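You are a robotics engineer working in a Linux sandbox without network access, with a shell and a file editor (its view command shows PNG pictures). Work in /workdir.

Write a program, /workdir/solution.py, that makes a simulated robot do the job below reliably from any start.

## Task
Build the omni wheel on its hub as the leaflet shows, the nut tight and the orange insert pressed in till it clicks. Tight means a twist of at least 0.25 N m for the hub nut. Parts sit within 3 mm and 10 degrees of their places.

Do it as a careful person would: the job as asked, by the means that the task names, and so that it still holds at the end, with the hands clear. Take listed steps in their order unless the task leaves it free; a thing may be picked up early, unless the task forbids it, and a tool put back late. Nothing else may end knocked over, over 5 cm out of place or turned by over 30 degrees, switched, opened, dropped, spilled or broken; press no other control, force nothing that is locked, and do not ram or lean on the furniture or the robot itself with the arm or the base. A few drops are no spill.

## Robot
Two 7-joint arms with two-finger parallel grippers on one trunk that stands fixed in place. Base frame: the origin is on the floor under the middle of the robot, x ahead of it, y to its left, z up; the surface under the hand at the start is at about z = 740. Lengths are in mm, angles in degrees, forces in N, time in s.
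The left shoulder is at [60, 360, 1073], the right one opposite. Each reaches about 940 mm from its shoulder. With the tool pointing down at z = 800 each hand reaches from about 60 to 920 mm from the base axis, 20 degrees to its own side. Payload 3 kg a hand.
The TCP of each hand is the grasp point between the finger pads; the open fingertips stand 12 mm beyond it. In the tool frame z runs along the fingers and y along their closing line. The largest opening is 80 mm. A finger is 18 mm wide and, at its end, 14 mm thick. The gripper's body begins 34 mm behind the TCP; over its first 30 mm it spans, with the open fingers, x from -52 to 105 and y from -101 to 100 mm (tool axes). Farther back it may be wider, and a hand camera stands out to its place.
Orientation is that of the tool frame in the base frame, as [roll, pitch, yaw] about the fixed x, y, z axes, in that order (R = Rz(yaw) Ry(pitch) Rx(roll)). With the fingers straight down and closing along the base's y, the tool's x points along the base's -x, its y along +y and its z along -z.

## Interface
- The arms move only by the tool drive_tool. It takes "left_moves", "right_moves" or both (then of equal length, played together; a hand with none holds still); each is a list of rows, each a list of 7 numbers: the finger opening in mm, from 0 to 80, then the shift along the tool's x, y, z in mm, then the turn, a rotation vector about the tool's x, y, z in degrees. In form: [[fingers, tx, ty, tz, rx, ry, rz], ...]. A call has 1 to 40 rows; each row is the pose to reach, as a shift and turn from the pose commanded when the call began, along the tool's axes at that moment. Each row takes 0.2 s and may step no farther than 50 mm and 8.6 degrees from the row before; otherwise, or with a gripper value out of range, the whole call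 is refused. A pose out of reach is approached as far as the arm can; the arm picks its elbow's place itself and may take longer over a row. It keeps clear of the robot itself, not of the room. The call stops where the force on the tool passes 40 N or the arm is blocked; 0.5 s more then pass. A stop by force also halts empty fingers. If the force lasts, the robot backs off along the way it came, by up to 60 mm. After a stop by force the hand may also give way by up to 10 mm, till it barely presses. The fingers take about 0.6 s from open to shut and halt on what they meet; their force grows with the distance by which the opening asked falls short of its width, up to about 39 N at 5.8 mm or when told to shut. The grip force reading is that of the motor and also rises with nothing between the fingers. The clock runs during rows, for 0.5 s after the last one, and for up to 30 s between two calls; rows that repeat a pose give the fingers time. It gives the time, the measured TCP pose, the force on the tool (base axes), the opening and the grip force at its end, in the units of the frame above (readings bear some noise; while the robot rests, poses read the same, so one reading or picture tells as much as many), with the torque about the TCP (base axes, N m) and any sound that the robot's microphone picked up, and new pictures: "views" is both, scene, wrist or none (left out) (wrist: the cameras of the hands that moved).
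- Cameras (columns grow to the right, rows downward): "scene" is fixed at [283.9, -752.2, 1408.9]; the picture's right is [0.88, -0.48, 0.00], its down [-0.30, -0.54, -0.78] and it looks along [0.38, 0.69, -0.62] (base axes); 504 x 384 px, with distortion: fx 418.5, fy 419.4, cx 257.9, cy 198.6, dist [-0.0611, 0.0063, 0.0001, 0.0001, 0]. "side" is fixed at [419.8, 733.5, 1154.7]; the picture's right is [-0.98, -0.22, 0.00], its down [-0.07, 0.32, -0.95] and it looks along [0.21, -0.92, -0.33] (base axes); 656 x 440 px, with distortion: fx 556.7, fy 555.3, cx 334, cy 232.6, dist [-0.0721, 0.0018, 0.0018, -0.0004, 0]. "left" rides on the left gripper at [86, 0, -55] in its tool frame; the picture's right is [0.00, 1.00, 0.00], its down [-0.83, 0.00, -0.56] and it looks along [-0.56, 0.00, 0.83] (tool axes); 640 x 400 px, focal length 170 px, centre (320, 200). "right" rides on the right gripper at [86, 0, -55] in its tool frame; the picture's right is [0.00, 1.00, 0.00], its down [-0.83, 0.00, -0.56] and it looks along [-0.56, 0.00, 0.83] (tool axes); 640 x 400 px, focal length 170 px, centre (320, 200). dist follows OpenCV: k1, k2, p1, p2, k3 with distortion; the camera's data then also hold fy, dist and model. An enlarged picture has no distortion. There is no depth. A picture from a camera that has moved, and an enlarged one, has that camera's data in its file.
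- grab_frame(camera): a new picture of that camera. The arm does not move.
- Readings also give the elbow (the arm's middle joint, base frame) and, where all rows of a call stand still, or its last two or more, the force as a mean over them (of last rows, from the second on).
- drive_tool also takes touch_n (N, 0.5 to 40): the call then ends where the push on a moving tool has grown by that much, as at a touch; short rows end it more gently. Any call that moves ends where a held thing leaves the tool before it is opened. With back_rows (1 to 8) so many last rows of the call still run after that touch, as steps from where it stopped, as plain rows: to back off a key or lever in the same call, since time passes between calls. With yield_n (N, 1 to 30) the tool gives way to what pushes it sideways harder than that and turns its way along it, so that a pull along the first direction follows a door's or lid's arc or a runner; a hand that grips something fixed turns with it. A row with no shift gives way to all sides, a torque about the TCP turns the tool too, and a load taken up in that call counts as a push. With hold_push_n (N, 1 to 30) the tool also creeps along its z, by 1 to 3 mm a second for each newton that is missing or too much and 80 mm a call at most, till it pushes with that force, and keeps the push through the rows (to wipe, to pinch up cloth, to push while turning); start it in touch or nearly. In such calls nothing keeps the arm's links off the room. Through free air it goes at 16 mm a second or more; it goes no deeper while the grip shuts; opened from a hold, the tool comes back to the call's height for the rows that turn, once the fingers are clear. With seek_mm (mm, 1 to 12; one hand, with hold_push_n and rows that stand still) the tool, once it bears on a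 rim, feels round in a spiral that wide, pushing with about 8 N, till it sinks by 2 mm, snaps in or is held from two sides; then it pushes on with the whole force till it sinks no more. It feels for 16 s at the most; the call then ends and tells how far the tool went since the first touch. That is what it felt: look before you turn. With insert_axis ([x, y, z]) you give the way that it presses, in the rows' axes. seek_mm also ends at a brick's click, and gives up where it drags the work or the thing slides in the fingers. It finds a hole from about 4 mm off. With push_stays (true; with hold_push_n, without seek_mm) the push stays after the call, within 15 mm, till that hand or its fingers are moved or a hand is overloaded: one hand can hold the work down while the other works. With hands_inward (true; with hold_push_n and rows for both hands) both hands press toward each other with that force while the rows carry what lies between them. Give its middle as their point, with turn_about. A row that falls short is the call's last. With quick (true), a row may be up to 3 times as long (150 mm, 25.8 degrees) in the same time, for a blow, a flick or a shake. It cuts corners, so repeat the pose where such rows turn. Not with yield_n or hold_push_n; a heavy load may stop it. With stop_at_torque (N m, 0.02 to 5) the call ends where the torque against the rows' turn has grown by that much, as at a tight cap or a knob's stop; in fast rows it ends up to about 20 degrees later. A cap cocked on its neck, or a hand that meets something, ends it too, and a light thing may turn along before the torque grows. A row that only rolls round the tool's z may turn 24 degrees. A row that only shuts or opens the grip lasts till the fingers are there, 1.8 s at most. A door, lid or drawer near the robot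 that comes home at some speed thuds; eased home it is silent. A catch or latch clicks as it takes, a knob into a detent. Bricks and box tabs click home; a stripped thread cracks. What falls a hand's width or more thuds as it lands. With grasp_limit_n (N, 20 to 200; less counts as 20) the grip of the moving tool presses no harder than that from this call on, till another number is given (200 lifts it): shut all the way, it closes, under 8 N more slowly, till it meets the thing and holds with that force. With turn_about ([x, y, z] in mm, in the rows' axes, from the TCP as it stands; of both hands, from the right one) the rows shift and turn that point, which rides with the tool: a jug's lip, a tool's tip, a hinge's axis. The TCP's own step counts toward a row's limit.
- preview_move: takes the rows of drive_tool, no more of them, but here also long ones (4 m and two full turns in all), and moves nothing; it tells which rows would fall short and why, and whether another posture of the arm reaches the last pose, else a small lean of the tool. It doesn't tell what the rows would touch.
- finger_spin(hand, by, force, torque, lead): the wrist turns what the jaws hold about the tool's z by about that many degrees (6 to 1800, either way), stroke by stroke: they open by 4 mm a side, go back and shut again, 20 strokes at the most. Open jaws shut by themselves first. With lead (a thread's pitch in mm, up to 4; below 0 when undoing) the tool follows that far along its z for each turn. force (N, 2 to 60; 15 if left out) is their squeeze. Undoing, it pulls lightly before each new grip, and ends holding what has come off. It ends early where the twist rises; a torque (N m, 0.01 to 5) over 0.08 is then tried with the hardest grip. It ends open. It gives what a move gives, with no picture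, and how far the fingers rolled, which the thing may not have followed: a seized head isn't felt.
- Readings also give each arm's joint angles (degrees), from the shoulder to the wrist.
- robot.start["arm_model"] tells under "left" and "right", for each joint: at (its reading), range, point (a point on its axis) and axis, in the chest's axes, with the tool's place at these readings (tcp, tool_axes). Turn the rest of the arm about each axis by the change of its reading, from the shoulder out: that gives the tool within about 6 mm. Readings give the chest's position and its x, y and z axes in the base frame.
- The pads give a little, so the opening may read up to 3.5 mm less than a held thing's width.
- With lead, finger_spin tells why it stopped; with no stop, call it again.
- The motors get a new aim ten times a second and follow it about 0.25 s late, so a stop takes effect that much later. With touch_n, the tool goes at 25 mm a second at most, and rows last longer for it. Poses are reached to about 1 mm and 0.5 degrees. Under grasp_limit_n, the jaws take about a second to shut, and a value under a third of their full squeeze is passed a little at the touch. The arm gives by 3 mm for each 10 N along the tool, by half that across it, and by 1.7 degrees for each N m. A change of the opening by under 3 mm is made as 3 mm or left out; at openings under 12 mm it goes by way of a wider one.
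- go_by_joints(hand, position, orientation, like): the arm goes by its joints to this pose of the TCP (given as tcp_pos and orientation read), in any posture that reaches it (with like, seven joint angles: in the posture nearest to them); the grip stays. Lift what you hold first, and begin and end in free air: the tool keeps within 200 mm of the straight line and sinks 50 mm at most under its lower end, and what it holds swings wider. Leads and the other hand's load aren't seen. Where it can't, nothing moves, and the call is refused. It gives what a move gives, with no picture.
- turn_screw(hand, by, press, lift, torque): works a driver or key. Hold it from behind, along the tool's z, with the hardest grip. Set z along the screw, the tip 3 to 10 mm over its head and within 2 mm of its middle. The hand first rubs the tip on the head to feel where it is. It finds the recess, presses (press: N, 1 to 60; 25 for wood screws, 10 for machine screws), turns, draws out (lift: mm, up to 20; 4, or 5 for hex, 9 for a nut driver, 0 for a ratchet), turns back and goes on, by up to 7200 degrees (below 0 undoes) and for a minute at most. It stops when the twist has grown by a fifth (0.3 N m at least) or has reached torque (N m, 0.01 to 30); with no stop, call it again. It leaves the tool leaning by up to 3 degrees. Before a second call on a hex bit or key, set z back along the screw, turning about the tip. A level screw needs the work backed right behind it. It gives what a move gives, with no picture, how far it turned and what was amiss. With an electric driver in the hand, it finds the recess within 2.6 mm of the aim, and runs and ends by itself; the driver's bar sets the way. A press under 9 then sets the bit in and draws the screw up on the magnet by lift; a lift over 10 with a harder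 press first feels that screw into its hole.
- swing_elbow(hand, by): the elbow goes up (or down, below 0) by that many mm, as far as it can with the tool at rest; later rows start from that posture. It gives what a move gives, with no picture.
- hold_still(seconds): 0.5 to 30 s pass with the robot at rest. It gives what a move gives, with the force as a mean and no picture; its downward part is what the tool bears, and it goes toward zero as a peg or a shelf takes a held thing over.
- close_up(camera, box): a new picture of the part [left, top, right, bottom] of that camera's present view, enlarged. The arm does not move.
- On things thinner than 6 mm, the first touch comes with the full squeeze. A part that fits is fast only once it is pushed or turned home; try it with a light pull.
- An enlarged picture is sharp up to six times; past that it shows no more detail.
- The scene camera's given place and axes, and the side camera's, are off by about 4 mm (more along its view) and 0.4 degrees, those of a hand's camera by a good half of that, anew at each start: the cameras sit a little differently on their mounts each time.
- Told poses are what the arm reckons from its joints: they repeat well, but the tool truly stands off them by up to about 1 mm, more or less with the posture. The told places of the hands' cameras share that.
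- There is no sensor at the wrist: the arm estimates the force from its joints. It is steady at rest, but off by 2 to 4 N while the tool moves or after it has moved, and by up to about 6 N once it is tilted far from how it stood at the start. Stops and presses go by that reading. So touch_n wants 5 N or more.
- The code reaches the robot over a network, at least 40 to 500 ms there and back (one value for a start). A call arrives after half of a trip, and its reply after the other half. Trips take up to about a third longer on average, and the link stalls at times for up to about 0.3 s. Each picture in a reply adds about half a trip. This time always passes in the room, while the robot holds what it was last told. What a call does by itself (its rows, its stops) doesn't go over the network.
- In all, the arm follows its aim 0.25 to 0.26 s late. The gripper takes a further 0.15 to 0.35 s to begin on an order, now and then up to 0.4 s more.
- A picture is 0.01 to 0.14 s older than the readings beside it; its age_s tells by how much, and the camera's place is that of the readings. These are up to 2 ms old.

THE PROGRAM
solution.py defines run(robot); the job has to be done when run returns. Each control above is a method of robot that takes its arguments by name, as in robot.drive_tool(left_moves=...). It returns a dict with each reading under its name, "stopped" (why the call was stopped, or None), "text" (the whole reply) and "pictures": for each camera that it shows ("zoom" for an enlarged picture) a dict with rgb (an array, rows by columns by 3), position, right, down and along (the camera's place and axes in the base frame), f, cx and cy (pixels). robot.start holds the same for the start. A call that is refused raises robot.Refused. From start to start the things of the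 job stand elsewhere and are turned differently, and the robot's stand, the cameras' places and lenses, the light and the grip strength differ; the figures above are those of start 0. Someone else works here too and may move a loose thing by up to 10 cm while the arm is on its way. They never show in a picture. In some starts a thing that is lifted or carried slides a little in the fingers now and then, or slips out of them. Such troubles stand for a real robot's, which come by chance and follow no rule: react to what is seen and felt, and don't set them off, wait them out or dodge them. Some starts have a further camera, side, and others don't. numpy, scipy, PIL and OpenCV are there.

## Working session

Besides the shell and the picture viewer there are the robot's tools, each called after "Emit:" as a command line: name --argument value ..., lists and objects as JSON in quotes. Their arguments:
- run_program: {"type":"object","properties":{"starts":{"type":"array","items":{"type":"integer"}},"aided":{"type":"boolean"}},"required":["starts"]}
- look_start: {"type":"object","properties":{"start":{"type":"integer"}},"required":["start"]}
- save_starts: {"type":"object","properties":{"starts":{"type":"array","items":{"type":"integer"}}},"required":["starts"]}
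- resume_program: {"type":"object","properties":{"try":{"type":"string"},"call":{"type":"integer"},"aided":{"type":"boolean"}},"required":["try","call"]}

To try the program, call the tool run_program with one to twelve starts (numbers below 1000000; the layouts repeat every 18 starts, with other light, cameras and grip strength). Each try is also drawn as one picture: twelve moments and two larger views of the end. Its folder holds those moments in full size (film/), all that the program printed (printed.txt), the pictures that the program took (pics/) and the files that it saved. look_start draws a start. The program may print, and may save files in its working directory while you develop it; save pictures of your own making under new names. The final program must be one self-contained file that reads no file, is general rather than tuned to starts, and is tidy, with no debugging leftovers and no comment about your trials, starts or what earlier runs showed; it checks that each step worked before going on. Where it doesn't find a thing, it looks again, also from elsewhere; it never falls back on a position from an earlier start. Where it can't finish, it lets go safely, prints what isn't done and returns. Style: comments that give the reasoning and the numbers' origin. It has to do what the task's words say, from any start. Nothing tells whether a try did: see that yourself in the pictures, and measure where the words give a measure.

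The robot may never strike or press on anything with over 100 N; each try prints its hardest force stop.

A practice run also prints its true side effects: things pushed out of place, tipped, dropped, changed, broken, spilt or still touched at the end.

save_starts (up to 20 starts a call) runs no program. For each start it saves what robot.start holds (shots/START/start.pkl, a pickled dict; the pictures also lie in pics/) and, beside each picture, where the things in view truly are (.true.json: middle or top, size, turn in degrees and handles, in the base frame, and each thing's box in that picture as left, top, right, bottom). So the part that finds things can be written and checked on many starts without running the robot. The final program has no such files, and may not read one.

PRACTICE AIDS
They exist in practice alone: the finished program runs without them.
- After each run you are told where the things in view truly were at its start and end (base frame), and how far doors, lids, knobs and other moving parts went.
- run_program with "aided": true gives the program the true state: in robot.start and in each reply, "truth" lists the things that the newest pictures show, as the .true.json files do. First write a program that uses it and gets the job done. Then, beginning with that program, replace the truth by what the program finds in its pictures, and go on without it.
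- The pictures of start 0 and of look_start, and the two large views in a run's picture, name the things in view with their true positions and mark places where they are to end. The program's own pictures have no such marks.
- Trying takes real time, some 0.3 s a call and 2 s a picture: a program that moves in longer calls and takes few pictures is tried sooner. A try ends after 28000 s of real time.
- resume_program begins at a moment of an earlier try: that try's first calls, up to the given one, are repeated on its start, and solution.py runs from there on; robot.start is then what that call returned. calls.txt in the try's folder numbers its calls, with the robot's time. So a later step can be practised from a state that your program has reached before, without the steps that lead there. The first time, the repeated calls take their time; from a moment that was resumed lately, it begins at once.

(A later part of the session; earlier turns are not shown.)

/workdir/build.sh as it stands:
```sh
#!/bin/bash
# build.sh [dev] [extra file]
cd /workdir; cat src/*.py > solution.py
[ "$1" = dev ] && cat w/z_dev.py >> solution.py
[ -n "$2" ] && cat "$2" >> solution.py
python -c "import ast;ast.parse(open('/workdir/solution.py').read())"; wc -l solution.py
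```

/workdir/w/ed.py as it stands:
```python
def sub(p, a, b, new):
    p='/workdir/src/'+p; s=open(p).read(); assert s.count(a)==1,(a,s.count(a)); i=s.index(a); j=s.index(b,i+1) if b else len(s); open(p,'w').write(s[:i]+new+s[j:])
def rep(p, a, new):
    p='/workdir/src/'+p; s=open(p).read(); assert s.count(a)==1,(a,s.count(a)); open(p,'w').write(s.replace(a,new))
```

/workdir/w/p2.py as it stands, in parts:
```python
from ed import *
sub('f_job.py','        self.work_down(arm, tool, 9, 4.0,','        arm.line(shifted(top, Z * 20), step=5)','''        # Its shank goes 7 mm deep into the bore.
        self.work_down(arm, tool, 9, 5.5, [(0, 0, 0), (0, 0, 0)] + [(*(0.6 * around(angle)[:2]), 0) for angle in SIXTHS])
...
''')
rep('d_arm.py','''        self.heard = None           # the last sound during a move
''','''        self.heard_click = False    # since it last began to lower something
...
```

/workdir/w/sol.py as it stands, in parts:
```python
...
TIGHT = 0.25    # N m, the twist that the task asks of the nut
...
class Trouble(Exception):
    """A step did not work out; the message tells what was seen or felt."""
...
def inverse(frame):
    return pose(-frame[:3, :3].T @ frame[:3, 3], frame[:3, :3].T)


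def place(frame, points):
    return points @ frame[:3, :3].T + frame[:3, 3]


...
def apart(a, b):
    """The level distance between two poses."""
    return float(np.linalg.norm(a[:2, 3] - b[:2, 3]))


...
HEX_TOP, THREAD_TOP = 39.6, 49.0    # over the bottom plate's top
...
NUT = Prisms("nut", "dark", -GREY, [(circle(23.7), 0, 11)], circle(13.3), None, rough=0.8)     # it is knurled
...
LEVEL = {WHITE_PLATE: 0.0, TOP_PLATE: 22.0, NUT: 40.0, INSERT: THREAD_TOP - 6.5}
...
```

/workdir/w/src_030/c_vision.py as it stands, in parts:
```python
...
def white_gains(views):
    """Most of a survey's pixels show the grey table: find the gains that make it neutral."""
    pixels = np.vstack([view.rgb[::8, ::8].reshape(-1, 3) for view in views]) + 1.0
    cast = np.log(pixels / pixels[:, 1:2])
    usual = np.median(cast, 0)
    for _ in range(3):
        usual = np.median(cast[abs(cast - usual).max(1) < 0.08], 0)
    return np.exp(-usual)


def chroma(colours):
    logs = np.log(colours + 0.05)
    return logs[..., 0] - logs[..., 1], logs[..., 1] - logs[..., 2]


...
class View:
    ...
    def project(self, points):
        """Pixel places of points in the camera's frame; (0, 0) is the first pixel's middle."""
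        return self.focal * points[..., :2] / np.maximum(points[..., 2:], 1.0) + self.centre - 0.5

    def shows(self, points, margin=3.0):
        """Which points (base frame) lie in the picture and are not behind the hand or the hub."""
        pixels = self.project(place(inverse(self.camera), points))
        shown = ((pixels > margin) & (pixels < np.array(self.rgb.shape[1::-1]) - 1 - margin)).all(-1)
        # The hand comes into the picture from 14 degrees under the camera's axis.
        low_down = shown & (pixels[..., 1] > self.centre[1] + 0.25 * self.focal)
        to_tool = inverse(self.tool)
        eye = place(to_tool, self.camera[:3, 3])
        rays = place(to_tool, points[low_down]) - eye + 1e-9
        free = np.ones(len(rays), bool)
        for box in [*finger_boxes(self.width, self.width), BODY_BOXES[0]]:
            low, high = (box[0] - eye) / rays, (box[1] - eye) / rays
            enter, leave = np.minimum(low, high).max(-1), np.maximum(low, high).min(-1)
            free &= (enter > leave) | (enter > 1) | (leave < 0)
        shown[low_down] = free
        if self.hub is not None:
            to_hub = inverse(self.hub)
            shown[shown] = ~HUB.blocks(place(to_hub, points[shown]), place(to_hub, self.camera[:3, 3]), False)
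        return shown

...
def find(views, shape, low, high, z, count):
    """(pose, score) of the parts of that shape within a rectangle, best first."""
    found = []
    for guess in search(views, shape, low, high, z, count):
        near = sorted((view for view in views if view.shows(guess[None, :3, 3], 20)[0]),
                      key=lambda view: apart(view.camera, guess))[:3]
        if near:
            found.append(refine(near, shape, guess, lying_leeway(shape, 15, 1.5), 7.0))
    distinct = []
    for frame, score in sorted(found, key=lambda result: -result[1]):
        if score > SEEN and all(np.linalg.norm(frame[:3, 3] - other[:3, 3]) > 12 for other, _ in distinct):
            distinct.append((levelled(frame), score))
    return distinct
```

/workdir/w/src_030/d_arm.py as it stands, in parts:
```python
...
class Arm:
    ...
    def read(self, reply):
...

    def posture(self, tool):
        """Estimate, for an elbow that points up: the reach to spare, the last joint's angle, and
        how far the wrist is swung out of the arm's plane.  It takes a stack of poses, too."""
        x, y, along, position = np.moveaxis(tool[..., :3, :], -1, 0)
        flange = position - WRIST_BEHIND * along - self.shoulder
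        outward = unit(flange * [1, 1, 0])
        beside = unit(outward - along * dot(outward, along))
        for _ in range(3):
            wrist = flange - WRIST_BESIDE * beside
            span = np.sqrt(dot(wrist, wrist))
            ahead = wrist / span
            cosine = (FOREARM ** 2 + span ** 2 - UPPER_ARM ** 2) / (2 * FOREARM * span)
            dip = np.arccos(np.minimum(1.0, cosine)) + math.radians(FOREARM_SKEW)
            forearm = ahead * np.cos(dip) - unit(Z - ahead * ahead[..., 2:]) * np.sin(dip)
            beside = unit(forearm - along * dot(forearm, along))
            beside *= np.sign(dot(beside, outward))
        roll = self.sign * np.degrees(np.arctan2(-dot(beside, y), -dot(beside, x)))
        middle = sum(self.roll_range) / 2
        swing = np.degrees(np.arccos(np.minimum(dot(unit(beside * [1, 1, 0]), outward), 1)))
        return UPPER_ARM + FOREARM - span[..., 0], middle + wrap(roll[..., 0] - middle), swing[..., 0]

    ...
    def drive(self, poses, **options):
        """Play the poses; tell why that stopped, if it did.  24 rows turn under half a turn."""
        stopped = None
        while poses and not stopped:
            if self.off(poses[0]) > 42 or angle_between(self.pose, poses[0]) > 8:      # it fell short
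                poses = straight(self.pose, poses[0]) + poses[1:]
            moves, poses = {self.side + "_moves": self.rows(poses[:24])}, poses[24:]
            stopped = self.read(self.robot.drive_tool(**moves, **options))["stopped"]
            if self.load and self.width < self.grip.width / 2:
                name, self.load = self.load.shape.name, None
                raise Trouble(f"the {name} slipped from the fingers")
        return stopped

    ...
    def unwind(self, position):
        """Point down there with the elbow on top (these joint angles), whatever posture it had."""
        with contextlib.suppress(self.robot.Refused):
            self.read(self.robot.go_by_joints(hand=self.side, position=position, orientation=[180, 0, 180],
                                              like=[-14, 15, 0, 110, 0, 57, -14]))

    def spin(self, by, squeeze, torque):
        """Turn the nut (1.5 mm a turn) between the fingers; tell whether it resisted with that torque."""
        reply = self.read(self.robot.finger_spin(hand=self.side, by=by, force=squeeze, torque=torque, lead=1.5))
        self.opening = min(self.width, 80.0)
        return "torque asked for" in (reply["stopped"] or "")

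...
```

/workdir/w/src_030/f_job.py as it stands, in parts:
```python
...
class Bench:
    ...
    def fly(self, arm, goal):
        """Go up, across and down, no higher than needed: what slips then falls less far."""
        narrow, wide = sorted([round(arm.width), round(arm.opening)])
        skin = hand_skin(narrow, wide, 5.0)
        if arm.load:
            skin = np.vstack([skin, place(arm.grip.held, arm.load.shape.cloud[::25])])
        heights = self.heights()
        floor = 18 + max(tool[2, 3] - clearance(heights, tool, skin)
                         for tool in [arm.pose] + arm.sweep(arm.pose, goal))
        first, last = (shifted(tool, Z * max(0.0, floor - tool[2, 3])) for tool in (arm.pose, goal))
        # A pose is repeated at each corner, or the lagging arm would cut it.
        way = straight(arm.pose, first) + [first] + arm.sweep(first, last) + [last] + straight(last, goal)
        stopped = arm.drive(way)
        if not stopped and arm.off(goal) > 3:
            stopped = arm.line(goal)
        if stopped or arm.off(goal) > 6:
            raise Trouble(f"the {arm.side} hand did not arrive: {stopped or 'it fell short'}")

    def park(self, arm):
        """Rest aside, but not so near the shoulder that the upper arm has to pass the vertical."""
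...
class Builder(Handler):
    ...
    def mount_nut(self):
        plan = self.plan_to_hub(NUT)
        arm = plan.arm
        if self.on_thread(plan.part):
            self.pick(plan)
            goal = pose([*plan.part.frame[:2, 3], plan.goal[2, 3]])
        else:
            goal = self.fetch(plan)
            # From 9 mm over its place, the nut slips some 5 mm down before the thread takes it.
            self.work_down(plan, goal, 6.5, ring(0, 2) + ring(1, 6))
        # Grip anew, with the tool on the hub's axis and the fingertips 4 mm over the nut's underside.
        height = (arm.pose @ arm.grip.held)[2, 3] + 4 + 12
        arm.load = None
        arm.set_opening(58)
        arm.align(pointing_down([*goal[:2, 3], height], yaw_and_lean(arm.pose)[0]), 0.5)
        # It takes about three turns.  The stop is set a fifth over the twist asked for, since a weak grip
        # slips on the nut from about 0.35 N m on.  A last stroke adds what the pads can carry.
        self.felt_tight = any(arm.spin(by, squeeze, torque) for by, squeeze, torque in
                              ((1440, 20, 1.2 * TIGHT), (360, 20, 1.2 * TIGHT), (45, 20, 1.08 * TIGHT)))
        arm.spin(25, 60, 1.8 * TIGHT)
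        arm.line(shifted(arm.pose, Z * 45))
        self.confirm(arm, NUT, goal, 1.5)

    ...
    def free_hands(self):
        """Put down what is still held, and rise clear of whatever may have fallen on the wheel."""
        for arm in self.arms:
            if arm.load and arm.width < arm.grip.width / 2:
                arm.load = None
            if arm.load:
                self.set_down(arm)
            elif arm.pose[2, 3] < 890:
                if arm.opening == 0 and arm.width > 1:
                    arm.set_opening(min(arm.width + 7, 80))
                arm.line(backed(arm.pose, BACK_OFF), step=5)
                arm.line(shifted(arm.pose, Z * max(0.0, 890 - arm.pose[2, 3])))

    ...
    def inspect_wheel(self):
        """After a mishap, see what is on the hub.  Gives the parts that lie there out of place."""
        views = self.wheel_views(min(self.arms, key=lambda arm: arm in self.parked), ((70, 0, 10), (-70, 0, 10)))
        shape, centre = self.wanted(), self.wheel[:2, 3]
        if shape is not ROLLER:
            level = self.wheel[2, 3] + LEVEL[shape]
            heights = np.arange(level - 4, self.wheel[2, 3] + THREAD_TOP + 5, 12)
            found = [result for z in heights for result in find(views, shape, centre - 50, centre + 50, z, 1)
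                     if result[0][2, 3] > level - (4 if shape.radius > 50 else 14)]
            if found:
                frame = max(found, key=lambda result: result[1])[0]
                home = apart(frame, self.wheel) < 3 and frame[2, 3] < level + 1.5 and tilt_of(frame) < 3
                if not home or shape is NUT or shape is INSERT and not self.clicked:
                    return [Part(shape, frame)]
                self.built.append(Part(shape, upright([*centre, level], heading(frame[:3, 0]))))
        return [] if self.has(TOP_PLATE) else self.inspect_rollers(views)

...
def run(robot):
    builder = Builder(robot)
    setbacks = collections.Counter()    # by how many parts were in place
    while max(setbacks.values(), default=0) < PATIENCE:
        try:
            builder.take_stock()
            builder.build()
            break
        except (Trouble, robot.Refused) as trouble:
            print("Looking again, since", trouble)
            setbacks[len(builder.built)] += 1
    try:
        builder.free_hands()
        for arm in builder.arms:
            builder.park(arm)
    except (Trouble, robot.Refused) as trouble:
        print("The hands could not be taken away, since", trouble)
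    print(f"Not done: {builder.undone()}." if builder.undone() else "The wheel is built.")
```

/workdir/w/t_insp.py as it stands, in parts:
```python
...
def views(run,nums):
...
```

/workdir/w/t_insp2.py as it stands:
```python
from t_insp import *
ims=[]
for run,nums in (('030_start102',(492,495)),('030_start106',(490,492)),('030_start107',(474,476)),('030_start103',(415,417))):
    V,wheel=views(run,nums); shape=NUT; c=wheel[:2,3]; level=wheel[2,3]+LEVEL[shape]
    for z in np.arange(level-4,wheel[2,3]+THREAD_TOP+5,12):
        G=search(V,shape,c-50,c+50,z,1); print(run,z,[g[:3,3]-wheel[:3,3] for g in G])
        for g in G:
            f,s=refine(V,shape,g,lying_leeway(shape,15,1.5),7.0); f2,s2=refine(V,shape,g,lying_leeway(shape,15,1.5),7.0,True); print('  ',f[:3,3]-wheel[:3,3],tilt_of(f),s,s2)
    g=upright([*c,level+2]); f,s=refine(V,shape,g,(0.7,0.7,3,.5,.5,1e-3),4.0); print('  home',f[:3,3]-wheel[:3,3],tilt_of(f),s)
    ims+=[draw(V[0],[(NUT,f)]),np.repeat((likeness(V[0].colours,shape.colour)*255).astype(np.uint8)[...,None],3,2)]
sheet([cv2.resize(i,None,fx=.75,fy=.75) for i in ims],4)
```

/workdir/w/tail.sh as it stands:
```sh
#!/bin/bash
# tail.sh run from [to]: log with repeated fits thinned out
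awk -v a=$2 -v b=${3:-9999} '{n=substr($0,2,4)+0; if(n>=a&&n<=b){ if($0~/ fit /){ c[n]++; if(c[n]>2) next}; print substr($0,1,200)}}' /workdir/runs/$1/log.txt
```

```bash
cd /workdir; w/tail.sh 030_start101 278 325 | cut -c1-230; awk '$1>=284 && $1<=288' runs/030_start101/joints.txt | cut -c1-200; echo; w/tail.sh 030_start111 140 225 | grep -v "fit bottom" | cut -c1-200 | grep -B12 -A6 TROUBLE;  awk '$1>=214 && $1<=218' runs/030_start111/joints.txt | cut -c1-200; awk '$1>=185 && $1<=188' runs/024_start9/joints.txt | cut -c1-200
```

```text
[ 279  468.3]    fit roller 0.99 [718.45  54.71 792.27] h148.8 t0.2 d[-0.65  0.28  0.61][ 0.    0.01 -0.27]
[ 280  468.3] PICK roller left c0.1 w30 o37.0 [438.88 186.89 749.54] h180.0 t0.0 -> [665.78  56.09 795.54] lean [ 0. -0.] [ 0. -0.] yaw -90 -61
[ 282  472.2]    fit roller 1.00 [440.06 187.88 749.54] h179.8 t0.3 d[-1.18 -1.   -0.  ][ 0.    0.29 -0.17]
[ 284  475.1]    aligned [-0.28  0.34 -0.46][ 0.1   0.1  -0.29]
[ 286  478.4]    ! drive_tool stopped in row 1 (left hand): the force on the tool passed its limit at 40 N (the readings are from after the stop); the commanded pose is now the measured one None [0.4,
[ 286  478.4]    got w28.8 held [-0.36  0.   15.16]
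[ 287  481.9] TROUBLE the roller slipped from the fingers
[ 293  494.9]    fit white plate 0.86 [691.5   10.89 773.15] h29.1 t0.0 d[ 0.54 -0.3   0.31][ 0.04 -0.02  0.05]
[ 293  494.9]    fit white plate 0.86 [691.5   10.89 773.15] h29.1 t0.1 d[ 0.51 -0.34  0.31][ 0.04 -0.02 -3.95]
[ 293  494.9]    find roller [([744, 10, 792], 0.77), ([640, 11, 792], 0.77), ([718, 55, 792], 0.74)]
[ 319  540.5]    find roller [([731, -333, 749], 0.99), ([505, -247, 749], 0.98), ([441, 187, 749], 0.93), ([815, 428, 766], 0.47), ([770, 428, 755], 0.47)]
[ 319  540.5]    find top plate [([757, -226, 739], 0.8)]
[ 319  540.5]    find nut [([524, 58, 740], 0.75)]
[ 319  540.5]    find insert [([713, -92, 740], 0.88)]
[ 319  540.5] survey 6 leaflet 848.6196258912654
[ 320  540.5] PICK roller right c0.0 w30 o37.0 [440.56 186.7  749.07] h-0.8 t0.0 -> [664.33 -33.47 795.54] lean [ 0. -0.] [ 0. -0.] yaw 89 59
[ 323  555.5]    fit roller 1.00 [438.93 187.06 749.1 ] h-0.3 t3.1 d[-1.64  0.34  0.03][ 0.03 -3.12  0.48]
[ 325  558.5]    aligned [-0.04 -0.27  0.5 ][ 0.3  -0.   -0.23]
284 drive_tool 475.1 ([440.4, 187.6, 781.4], [-179.9, -0.1, 90.1], [5.3, 18.6, 14.5, 150.3, -21.8, 12.6, -49.4], 37.8, 0.1, [0.3, 2.4, 1.1])
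285 drive_tool 477.2 ([439.3, 187.9, 764.6], [179.9, 0.2, 89.8], [7.7, 21.7, 11.4, 149.7, -24.6, 9.7, -47.6], 37.8, 0.1, [0.2, 1.9, 1.1])
286 drive_tool 478.4 ([440.1, 188.3, 764.7], [179.9, 0.2, 89.8], [7.6, 21.7, 11.4, 149.6, -24.6, 9.8, -47.7], 28.8, 40.8, [0.4, 1.4, 0.8])
287 drive_tool 481.9 ([665.5, 55.9, 831.5], [179.9, -0.1, 119.1], [13.9, 41.1, 14.5, 96.5, -13.9, 44.2, -26.0], 0.0, 32.3, [1.3, 1.7, 0.3])
288 drive_tool 483.4 ([665.4, 56.2, 847.6], [179.9, 0.0, 119.1], [13.6, 39.4, 14.9, 96.8, -13.4, 45.5, -26.2], 0.0, 31.9, [0.5, 2.3, -0.8])

[ 198  321.7]    got w28.8 held [-0.59  0.   15.89]
[ 200  325.5]    fit roller 0.89 [736.72  38.16 795.71] h123.9 t0.2 d[-1.76 -2.38  0.19][-0.   -0.01  0.03]
[ 200  325.5]    held [ 1.79  1.76 15.7 ] [ 0.01 -0.01 89.97]
[ 203  327.4]    aligned [-0.19  0.02 -0.02][ 0.05 -0.3   0.16]
[ 203  327.4]    from [732.2  38.5 797.5]
[ 204  329.8]    lowered by 12.0 f5: [732.3  38.9 785.1]
[ 207  333.1]    fit roller 0.97 [734.93  38.46 770.01] h123.6 t0.0 d[ 0.18 -0.28  0.68][ 0.    0.04 -0.02]
[ 210  336.3] PICK white plate left c0.1 w42 o54 [767.88 172.   739.13] h30.8 t0.0 -> [690.98  10.49 772.91] lean [ 0. -0.] [ 0. -0.] yaw -164 -161
[ 212  339.9]    fit white plate 0.96 [768.01 172.29 739.3 ] h30.8 t0.1 d[0.26 0.18 0.17][ 0.09  0.12 -0.01]
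[ 214  342.4]    aligned [-0.16  0.15  0.3 ][ 0.3  -0.   -0.32]
[ 216  346.5]    got w41.2 held [ 0.36  0.   35.59]
[ 217  347.7]    ! drive_tool stopped in row 4 (left hand): the held thing left the tool; the commanded pose is now the measured one None [0.7, 1.1, 1.0] [-0.1, 1.8, -1.9]
[ 217  347.7] TROUBLE the white plate slipped from the fingers
[ 225  364.8]    find white plate []
[ 225  364.8]    find white plate []
[ 225  364.8]    find white plate []
[ 225  364.8]    find white plate []
[ 225  364.8]    find white plate []
[ 225  364.8]    find roller [([688, 61, 770], 0.86), ([648, -19, 769], 0.85), ([735, 38, 770], 0.84), ([645, 32, 770], 0.82), ([694, -43, 769], 0.8), ([738, -14, 769], 0.71)]
214 drive_tool 342.4 ([767.9, 172.1, 790.5], [-179.7, 0.0, 16.1], [-13.9, 63.8, 41.2, 75.5, -44.9, 57.4, -128.2], 53.9, 0.1, [0.9, 0.2, 1.4])
215 drive_tool 344.4 ([767.7, 172.4, 775.0], [180.0, 0.1, 15.8], [-13.5, 65.3, 40.6, 75.0, -45.3, 56.1, -128.6], 53.9, 0.0, [0.2, 0.0, 0.4])
216 drive_tool 346.5 ([767.7, 172.3, 774.9], [-179.9, 0.1, 15.8], [-13.4, 65.3, 40.5, 74.9, -45.4, 56.2, -128.5], 41.2, 40.8, [-0.1, -0.2, 0.1])
217 drive_tool 347.7 ([767.3, 172.6, 858.6], [179.9, 0.1, 15.7], [-15.9, 57.2, 43.9, 77.8, -41.4, 61.5, -129.8], 1.6, 0.1, [0.7, 1.1, 1.0])
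218 drive_tool 349.2 ([767.4, 172.6, 858.9], [179.9, 0.0, 15.7], [-15.9, 57.2, 43.9, 77.7, -41.4, 61.5, -129.8], 8.1, 0.0, [0.5, 1.4, 1.0])
185 drive_tool 299.1 ([779.6, 190.3, 775.8], [179.8, -0.1, 31.1], [-6.7, 61.4, 28.2, 73.7, -31.5, 52.3, -120.8], 54.1, 0.1, [-1.6, -0.3, -1.0])
186 drive_tool 300.7 ([779.4, 190.3, 776.0], [-179.9, 0.0, 30.6], [-6.6, 61.5, 28.2, 73.5, -31.6, 52.7, -121.2], 41.4, 27.4, [-2.6, 1.1, 0.1])
187 drive_tool 302.2 ([780.2, 190.0, 872.6], [179.8, -0.1, 30.7], [-8.8, 52.1, 31.3, 76.1, -28.4, 59.3, -122.3], 0.0, 13.2, [-4.8, 2.4, -0.4])
188 drive_tool 303.6 ([780.1, 189.8, 888.3], [179.8, -0.1, 30.7], [-9.0, 50.8, 31.8, 76.1, -27.8, 60.7, -122.6], 0.0, 12.8, [-0.5, 1.3, -1.8])
```

```bash
cd /workdir; PYTHONPATH=w python - <<'E'
from ed import *
rep('c_vision.py','''    def shows(self, points, margin=3.0):
        """Which points (base frame) lie in the picture and are not behind the hand or the hub."""
        pixels = self.project(place(inverse(self.camera), points))
        shown = ((pixels > margin) & (pixels < np.array(self.rgb.shape[1::-1]) - 1 - margin)).all(-1)
''','''    def within(self, pixels, margin):
        return ((pixels > margin) & (pixels < np.array(self.rgb.shape[1::-1]) - 1 - margin)).all(-1)

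    def shows(self, points, margin=3.0):
        """Which points (base frame) lie in the picture and are not behind the hand or the hub."""
        pixels = self.project(place(inverse(self.camera), points))
        shown = self.within(pixels, margin)
''')
rep('c_vision.py','''        near = sorted((view for view in views if view.shows(guess[None, :3, 3], 20)[0]),
                      key=lambda view: apart(view.camera, guess))[:3]
''','''        near = [view for view in views if view.within(view.project((inverse(view.camera) @ guess)[:3, 3]), 20)]
        near = sorted(near, key=lambda view: apart(view.camera, guess))[:3]
''')
rep('d_arm.py','''    def posture(self, tool):''','''    def call(self, control, **arguments):
        """A call that is broken off may have moved the arm, so it is read anew then, too."""
        try:
            return self.read(control(**arguments))
        except self.robot.Refused as refusal:
            self.read(self.robot.hold_still(seconds=0.5))
            self.opening = self.opening if self.load else min(self.width, 80.0)
            raise Trouble(refusal) from refusal

    def posture(self, tool):''')
rep('d_arm.py','''            stopped = self.read(self.robot.drive_tool(**moves, **options))["stopped"]
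            if self.load and self.width < self.grip.width / 2:''','''            stopped = self.call(self.robot.drive_tool, **moves, **options)["stopped"]
            if self.load and (self.width < self.grip.width / 2 or "left the tool" in (stopped or "")):''')
rep('d_arm.py','''        with contextlib.suppress(self.robot.Refused):
            self.read(self.robot.go_by_joints(hand=self.side, position=position, orientation=[180, 0, 180],
                                              like=[-14, 15, 0, 110, 0, 57, -14]))''','''        with contextlib.suppress(Trouble):
            self.call(self.robot.go_by_joints, hand=self.side, position=position, orientation=[180, 0, 180],
                      like=[-14, 15, 0, 110, 0, 57, -14])''')
rep('d_arm.py','''self.read(self.robot.finger_spin(hand=self.side, by=by, force=squeeze, torque=torque, lead=1.5))''','''self.call(self.robot.finger_spin, hand=self.side, by=by, force=squeeze, torque=torque, lead=1.5)''')
rep('f_job.py','''        # It takes about three turns.  The stop is set a fifth over the twist asked for, since a weak grip
        # slips on the nut from about 0.35 N m on.  A last stroke adds what the pads can carry.
        self.felt_tight = any(arm.spin(by, squeeze, torque) for by, squeeze, torque in
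                              ((1440, 20, 1.2 * TIGHT), (360, 20, 1.2 * TIGHT), (45, 20, 1.08 * TIGHT)))
''','''        # It takes about three turns, made in calls of half a minute.  The stop is set a fifth over the twist
        # asked for, since a weak grip slips from about 0.35 N m on.  A last stroke adds what the pads can carry.
        self.felt_tight = any(arm.spin(by, 20, share * TIGHT) for by, share in [(420, 1.2)] * 4 + [(45, 1.08)])
''')
rep('f_job.py','''            if arm.load and arm.width < arm.grip.width / 2:
                arm.load = None
            if arm.load:''','''            if arm.load:''')
rep('f_job.py','''    try:
        builder.free_hands()
        for arm in builder.arms:
            builder.park(arm)
    except (Trouble, robot.Refused) as trouble:
        print("The hands could not be taken away, since", trouble)
''','''    for _ in range(3):
        try:
            builder.free_hands()
            for arm in builder.arms:
                builder.park(arm)
            break
        except Trouble as trouble:
            print("The hands are not clear yet, since", trouble)
''')
E
grep -n "arm.load\b" src/f_job.py | head -30; ./build.sh dev; cd w; python t_insp2.py >/dev/null; python - <<'E'
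from t_insp import *
for run,nums in (('030_start102',(492,495)),('030_start106',(490,492)),('030_start107',(474,476)),('030_start103',(415,417))):
    V,wheel=views(run,nums); shape=NUT; c=wheel[:2,3]; level=wheel[2,3]+LEVEL[shape]
    print([[(f[:3,3]-wheel[:3,3],round(s,2)) for f,s in find(V,shape,c-50,c+50,z,1)] for z in np.arange(level-4,wheel[2,3]+THREAD_TOP+5,12)])
E
```

```text
37:        if arm.load:
38:            skin = np.vstack([skin, place(arm.grip.held, arm.load.shape.cloud[::25])])
64:        if abs(arm.twist) > 65 and not arm.load:
241:        arm.load, arm.grip = part, dataclasses.replace(grip, held=held, width=max(grip.width, round(arm.width + 1)))
245:        shape, guess = arm.load.shape, arm.pose @ arm.grip.held
264:        part = arm.load
266:        arm.load = None
274:        part, heights = arm.load, self.heights()
394:        shape, tool = arm.load.shape, goal @ inverse(arm.grip.held)
516:        arm.load = None
571:            if arm.load:
1721 solution.py
[[(array([-0.71, -0.73, 40.16]), np.float64(0.64))], [(array([-0.58,  0.02, 45.61]), np.float64(0.49))]]
[[(array([-0.93, -1.57, 39.95]), np.float64(0.93))], [(array([-2.53, -2.97, 47.33]), np.float64(0.51))]]
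[[(array([-0.  ,  0.71, 40.25]), np.float64(0.96))], [(array([-1.52, -1.1 , 46.14]), np.float64(0.52))]]
[[(array([-1.48, -0.48, 40.4 ]), np.float64(0.9))], [(array([-1.65, -0.65, 40.7 ]), np.float64(0.82))]]
```

```bash
cd /workdir; PYTHONPATH=w python - <<'E'
from ed import *
rep('f_job.py','np.arange(level - 4, self.wheel[2, 3] + THREAD_TOP + 5, 12)','np.arange(level - 4, self.wheel[2, 3] + THREAD_TOP + 5, 6)')
E
./build.sh dev
```

```text
1721 solution.py
```

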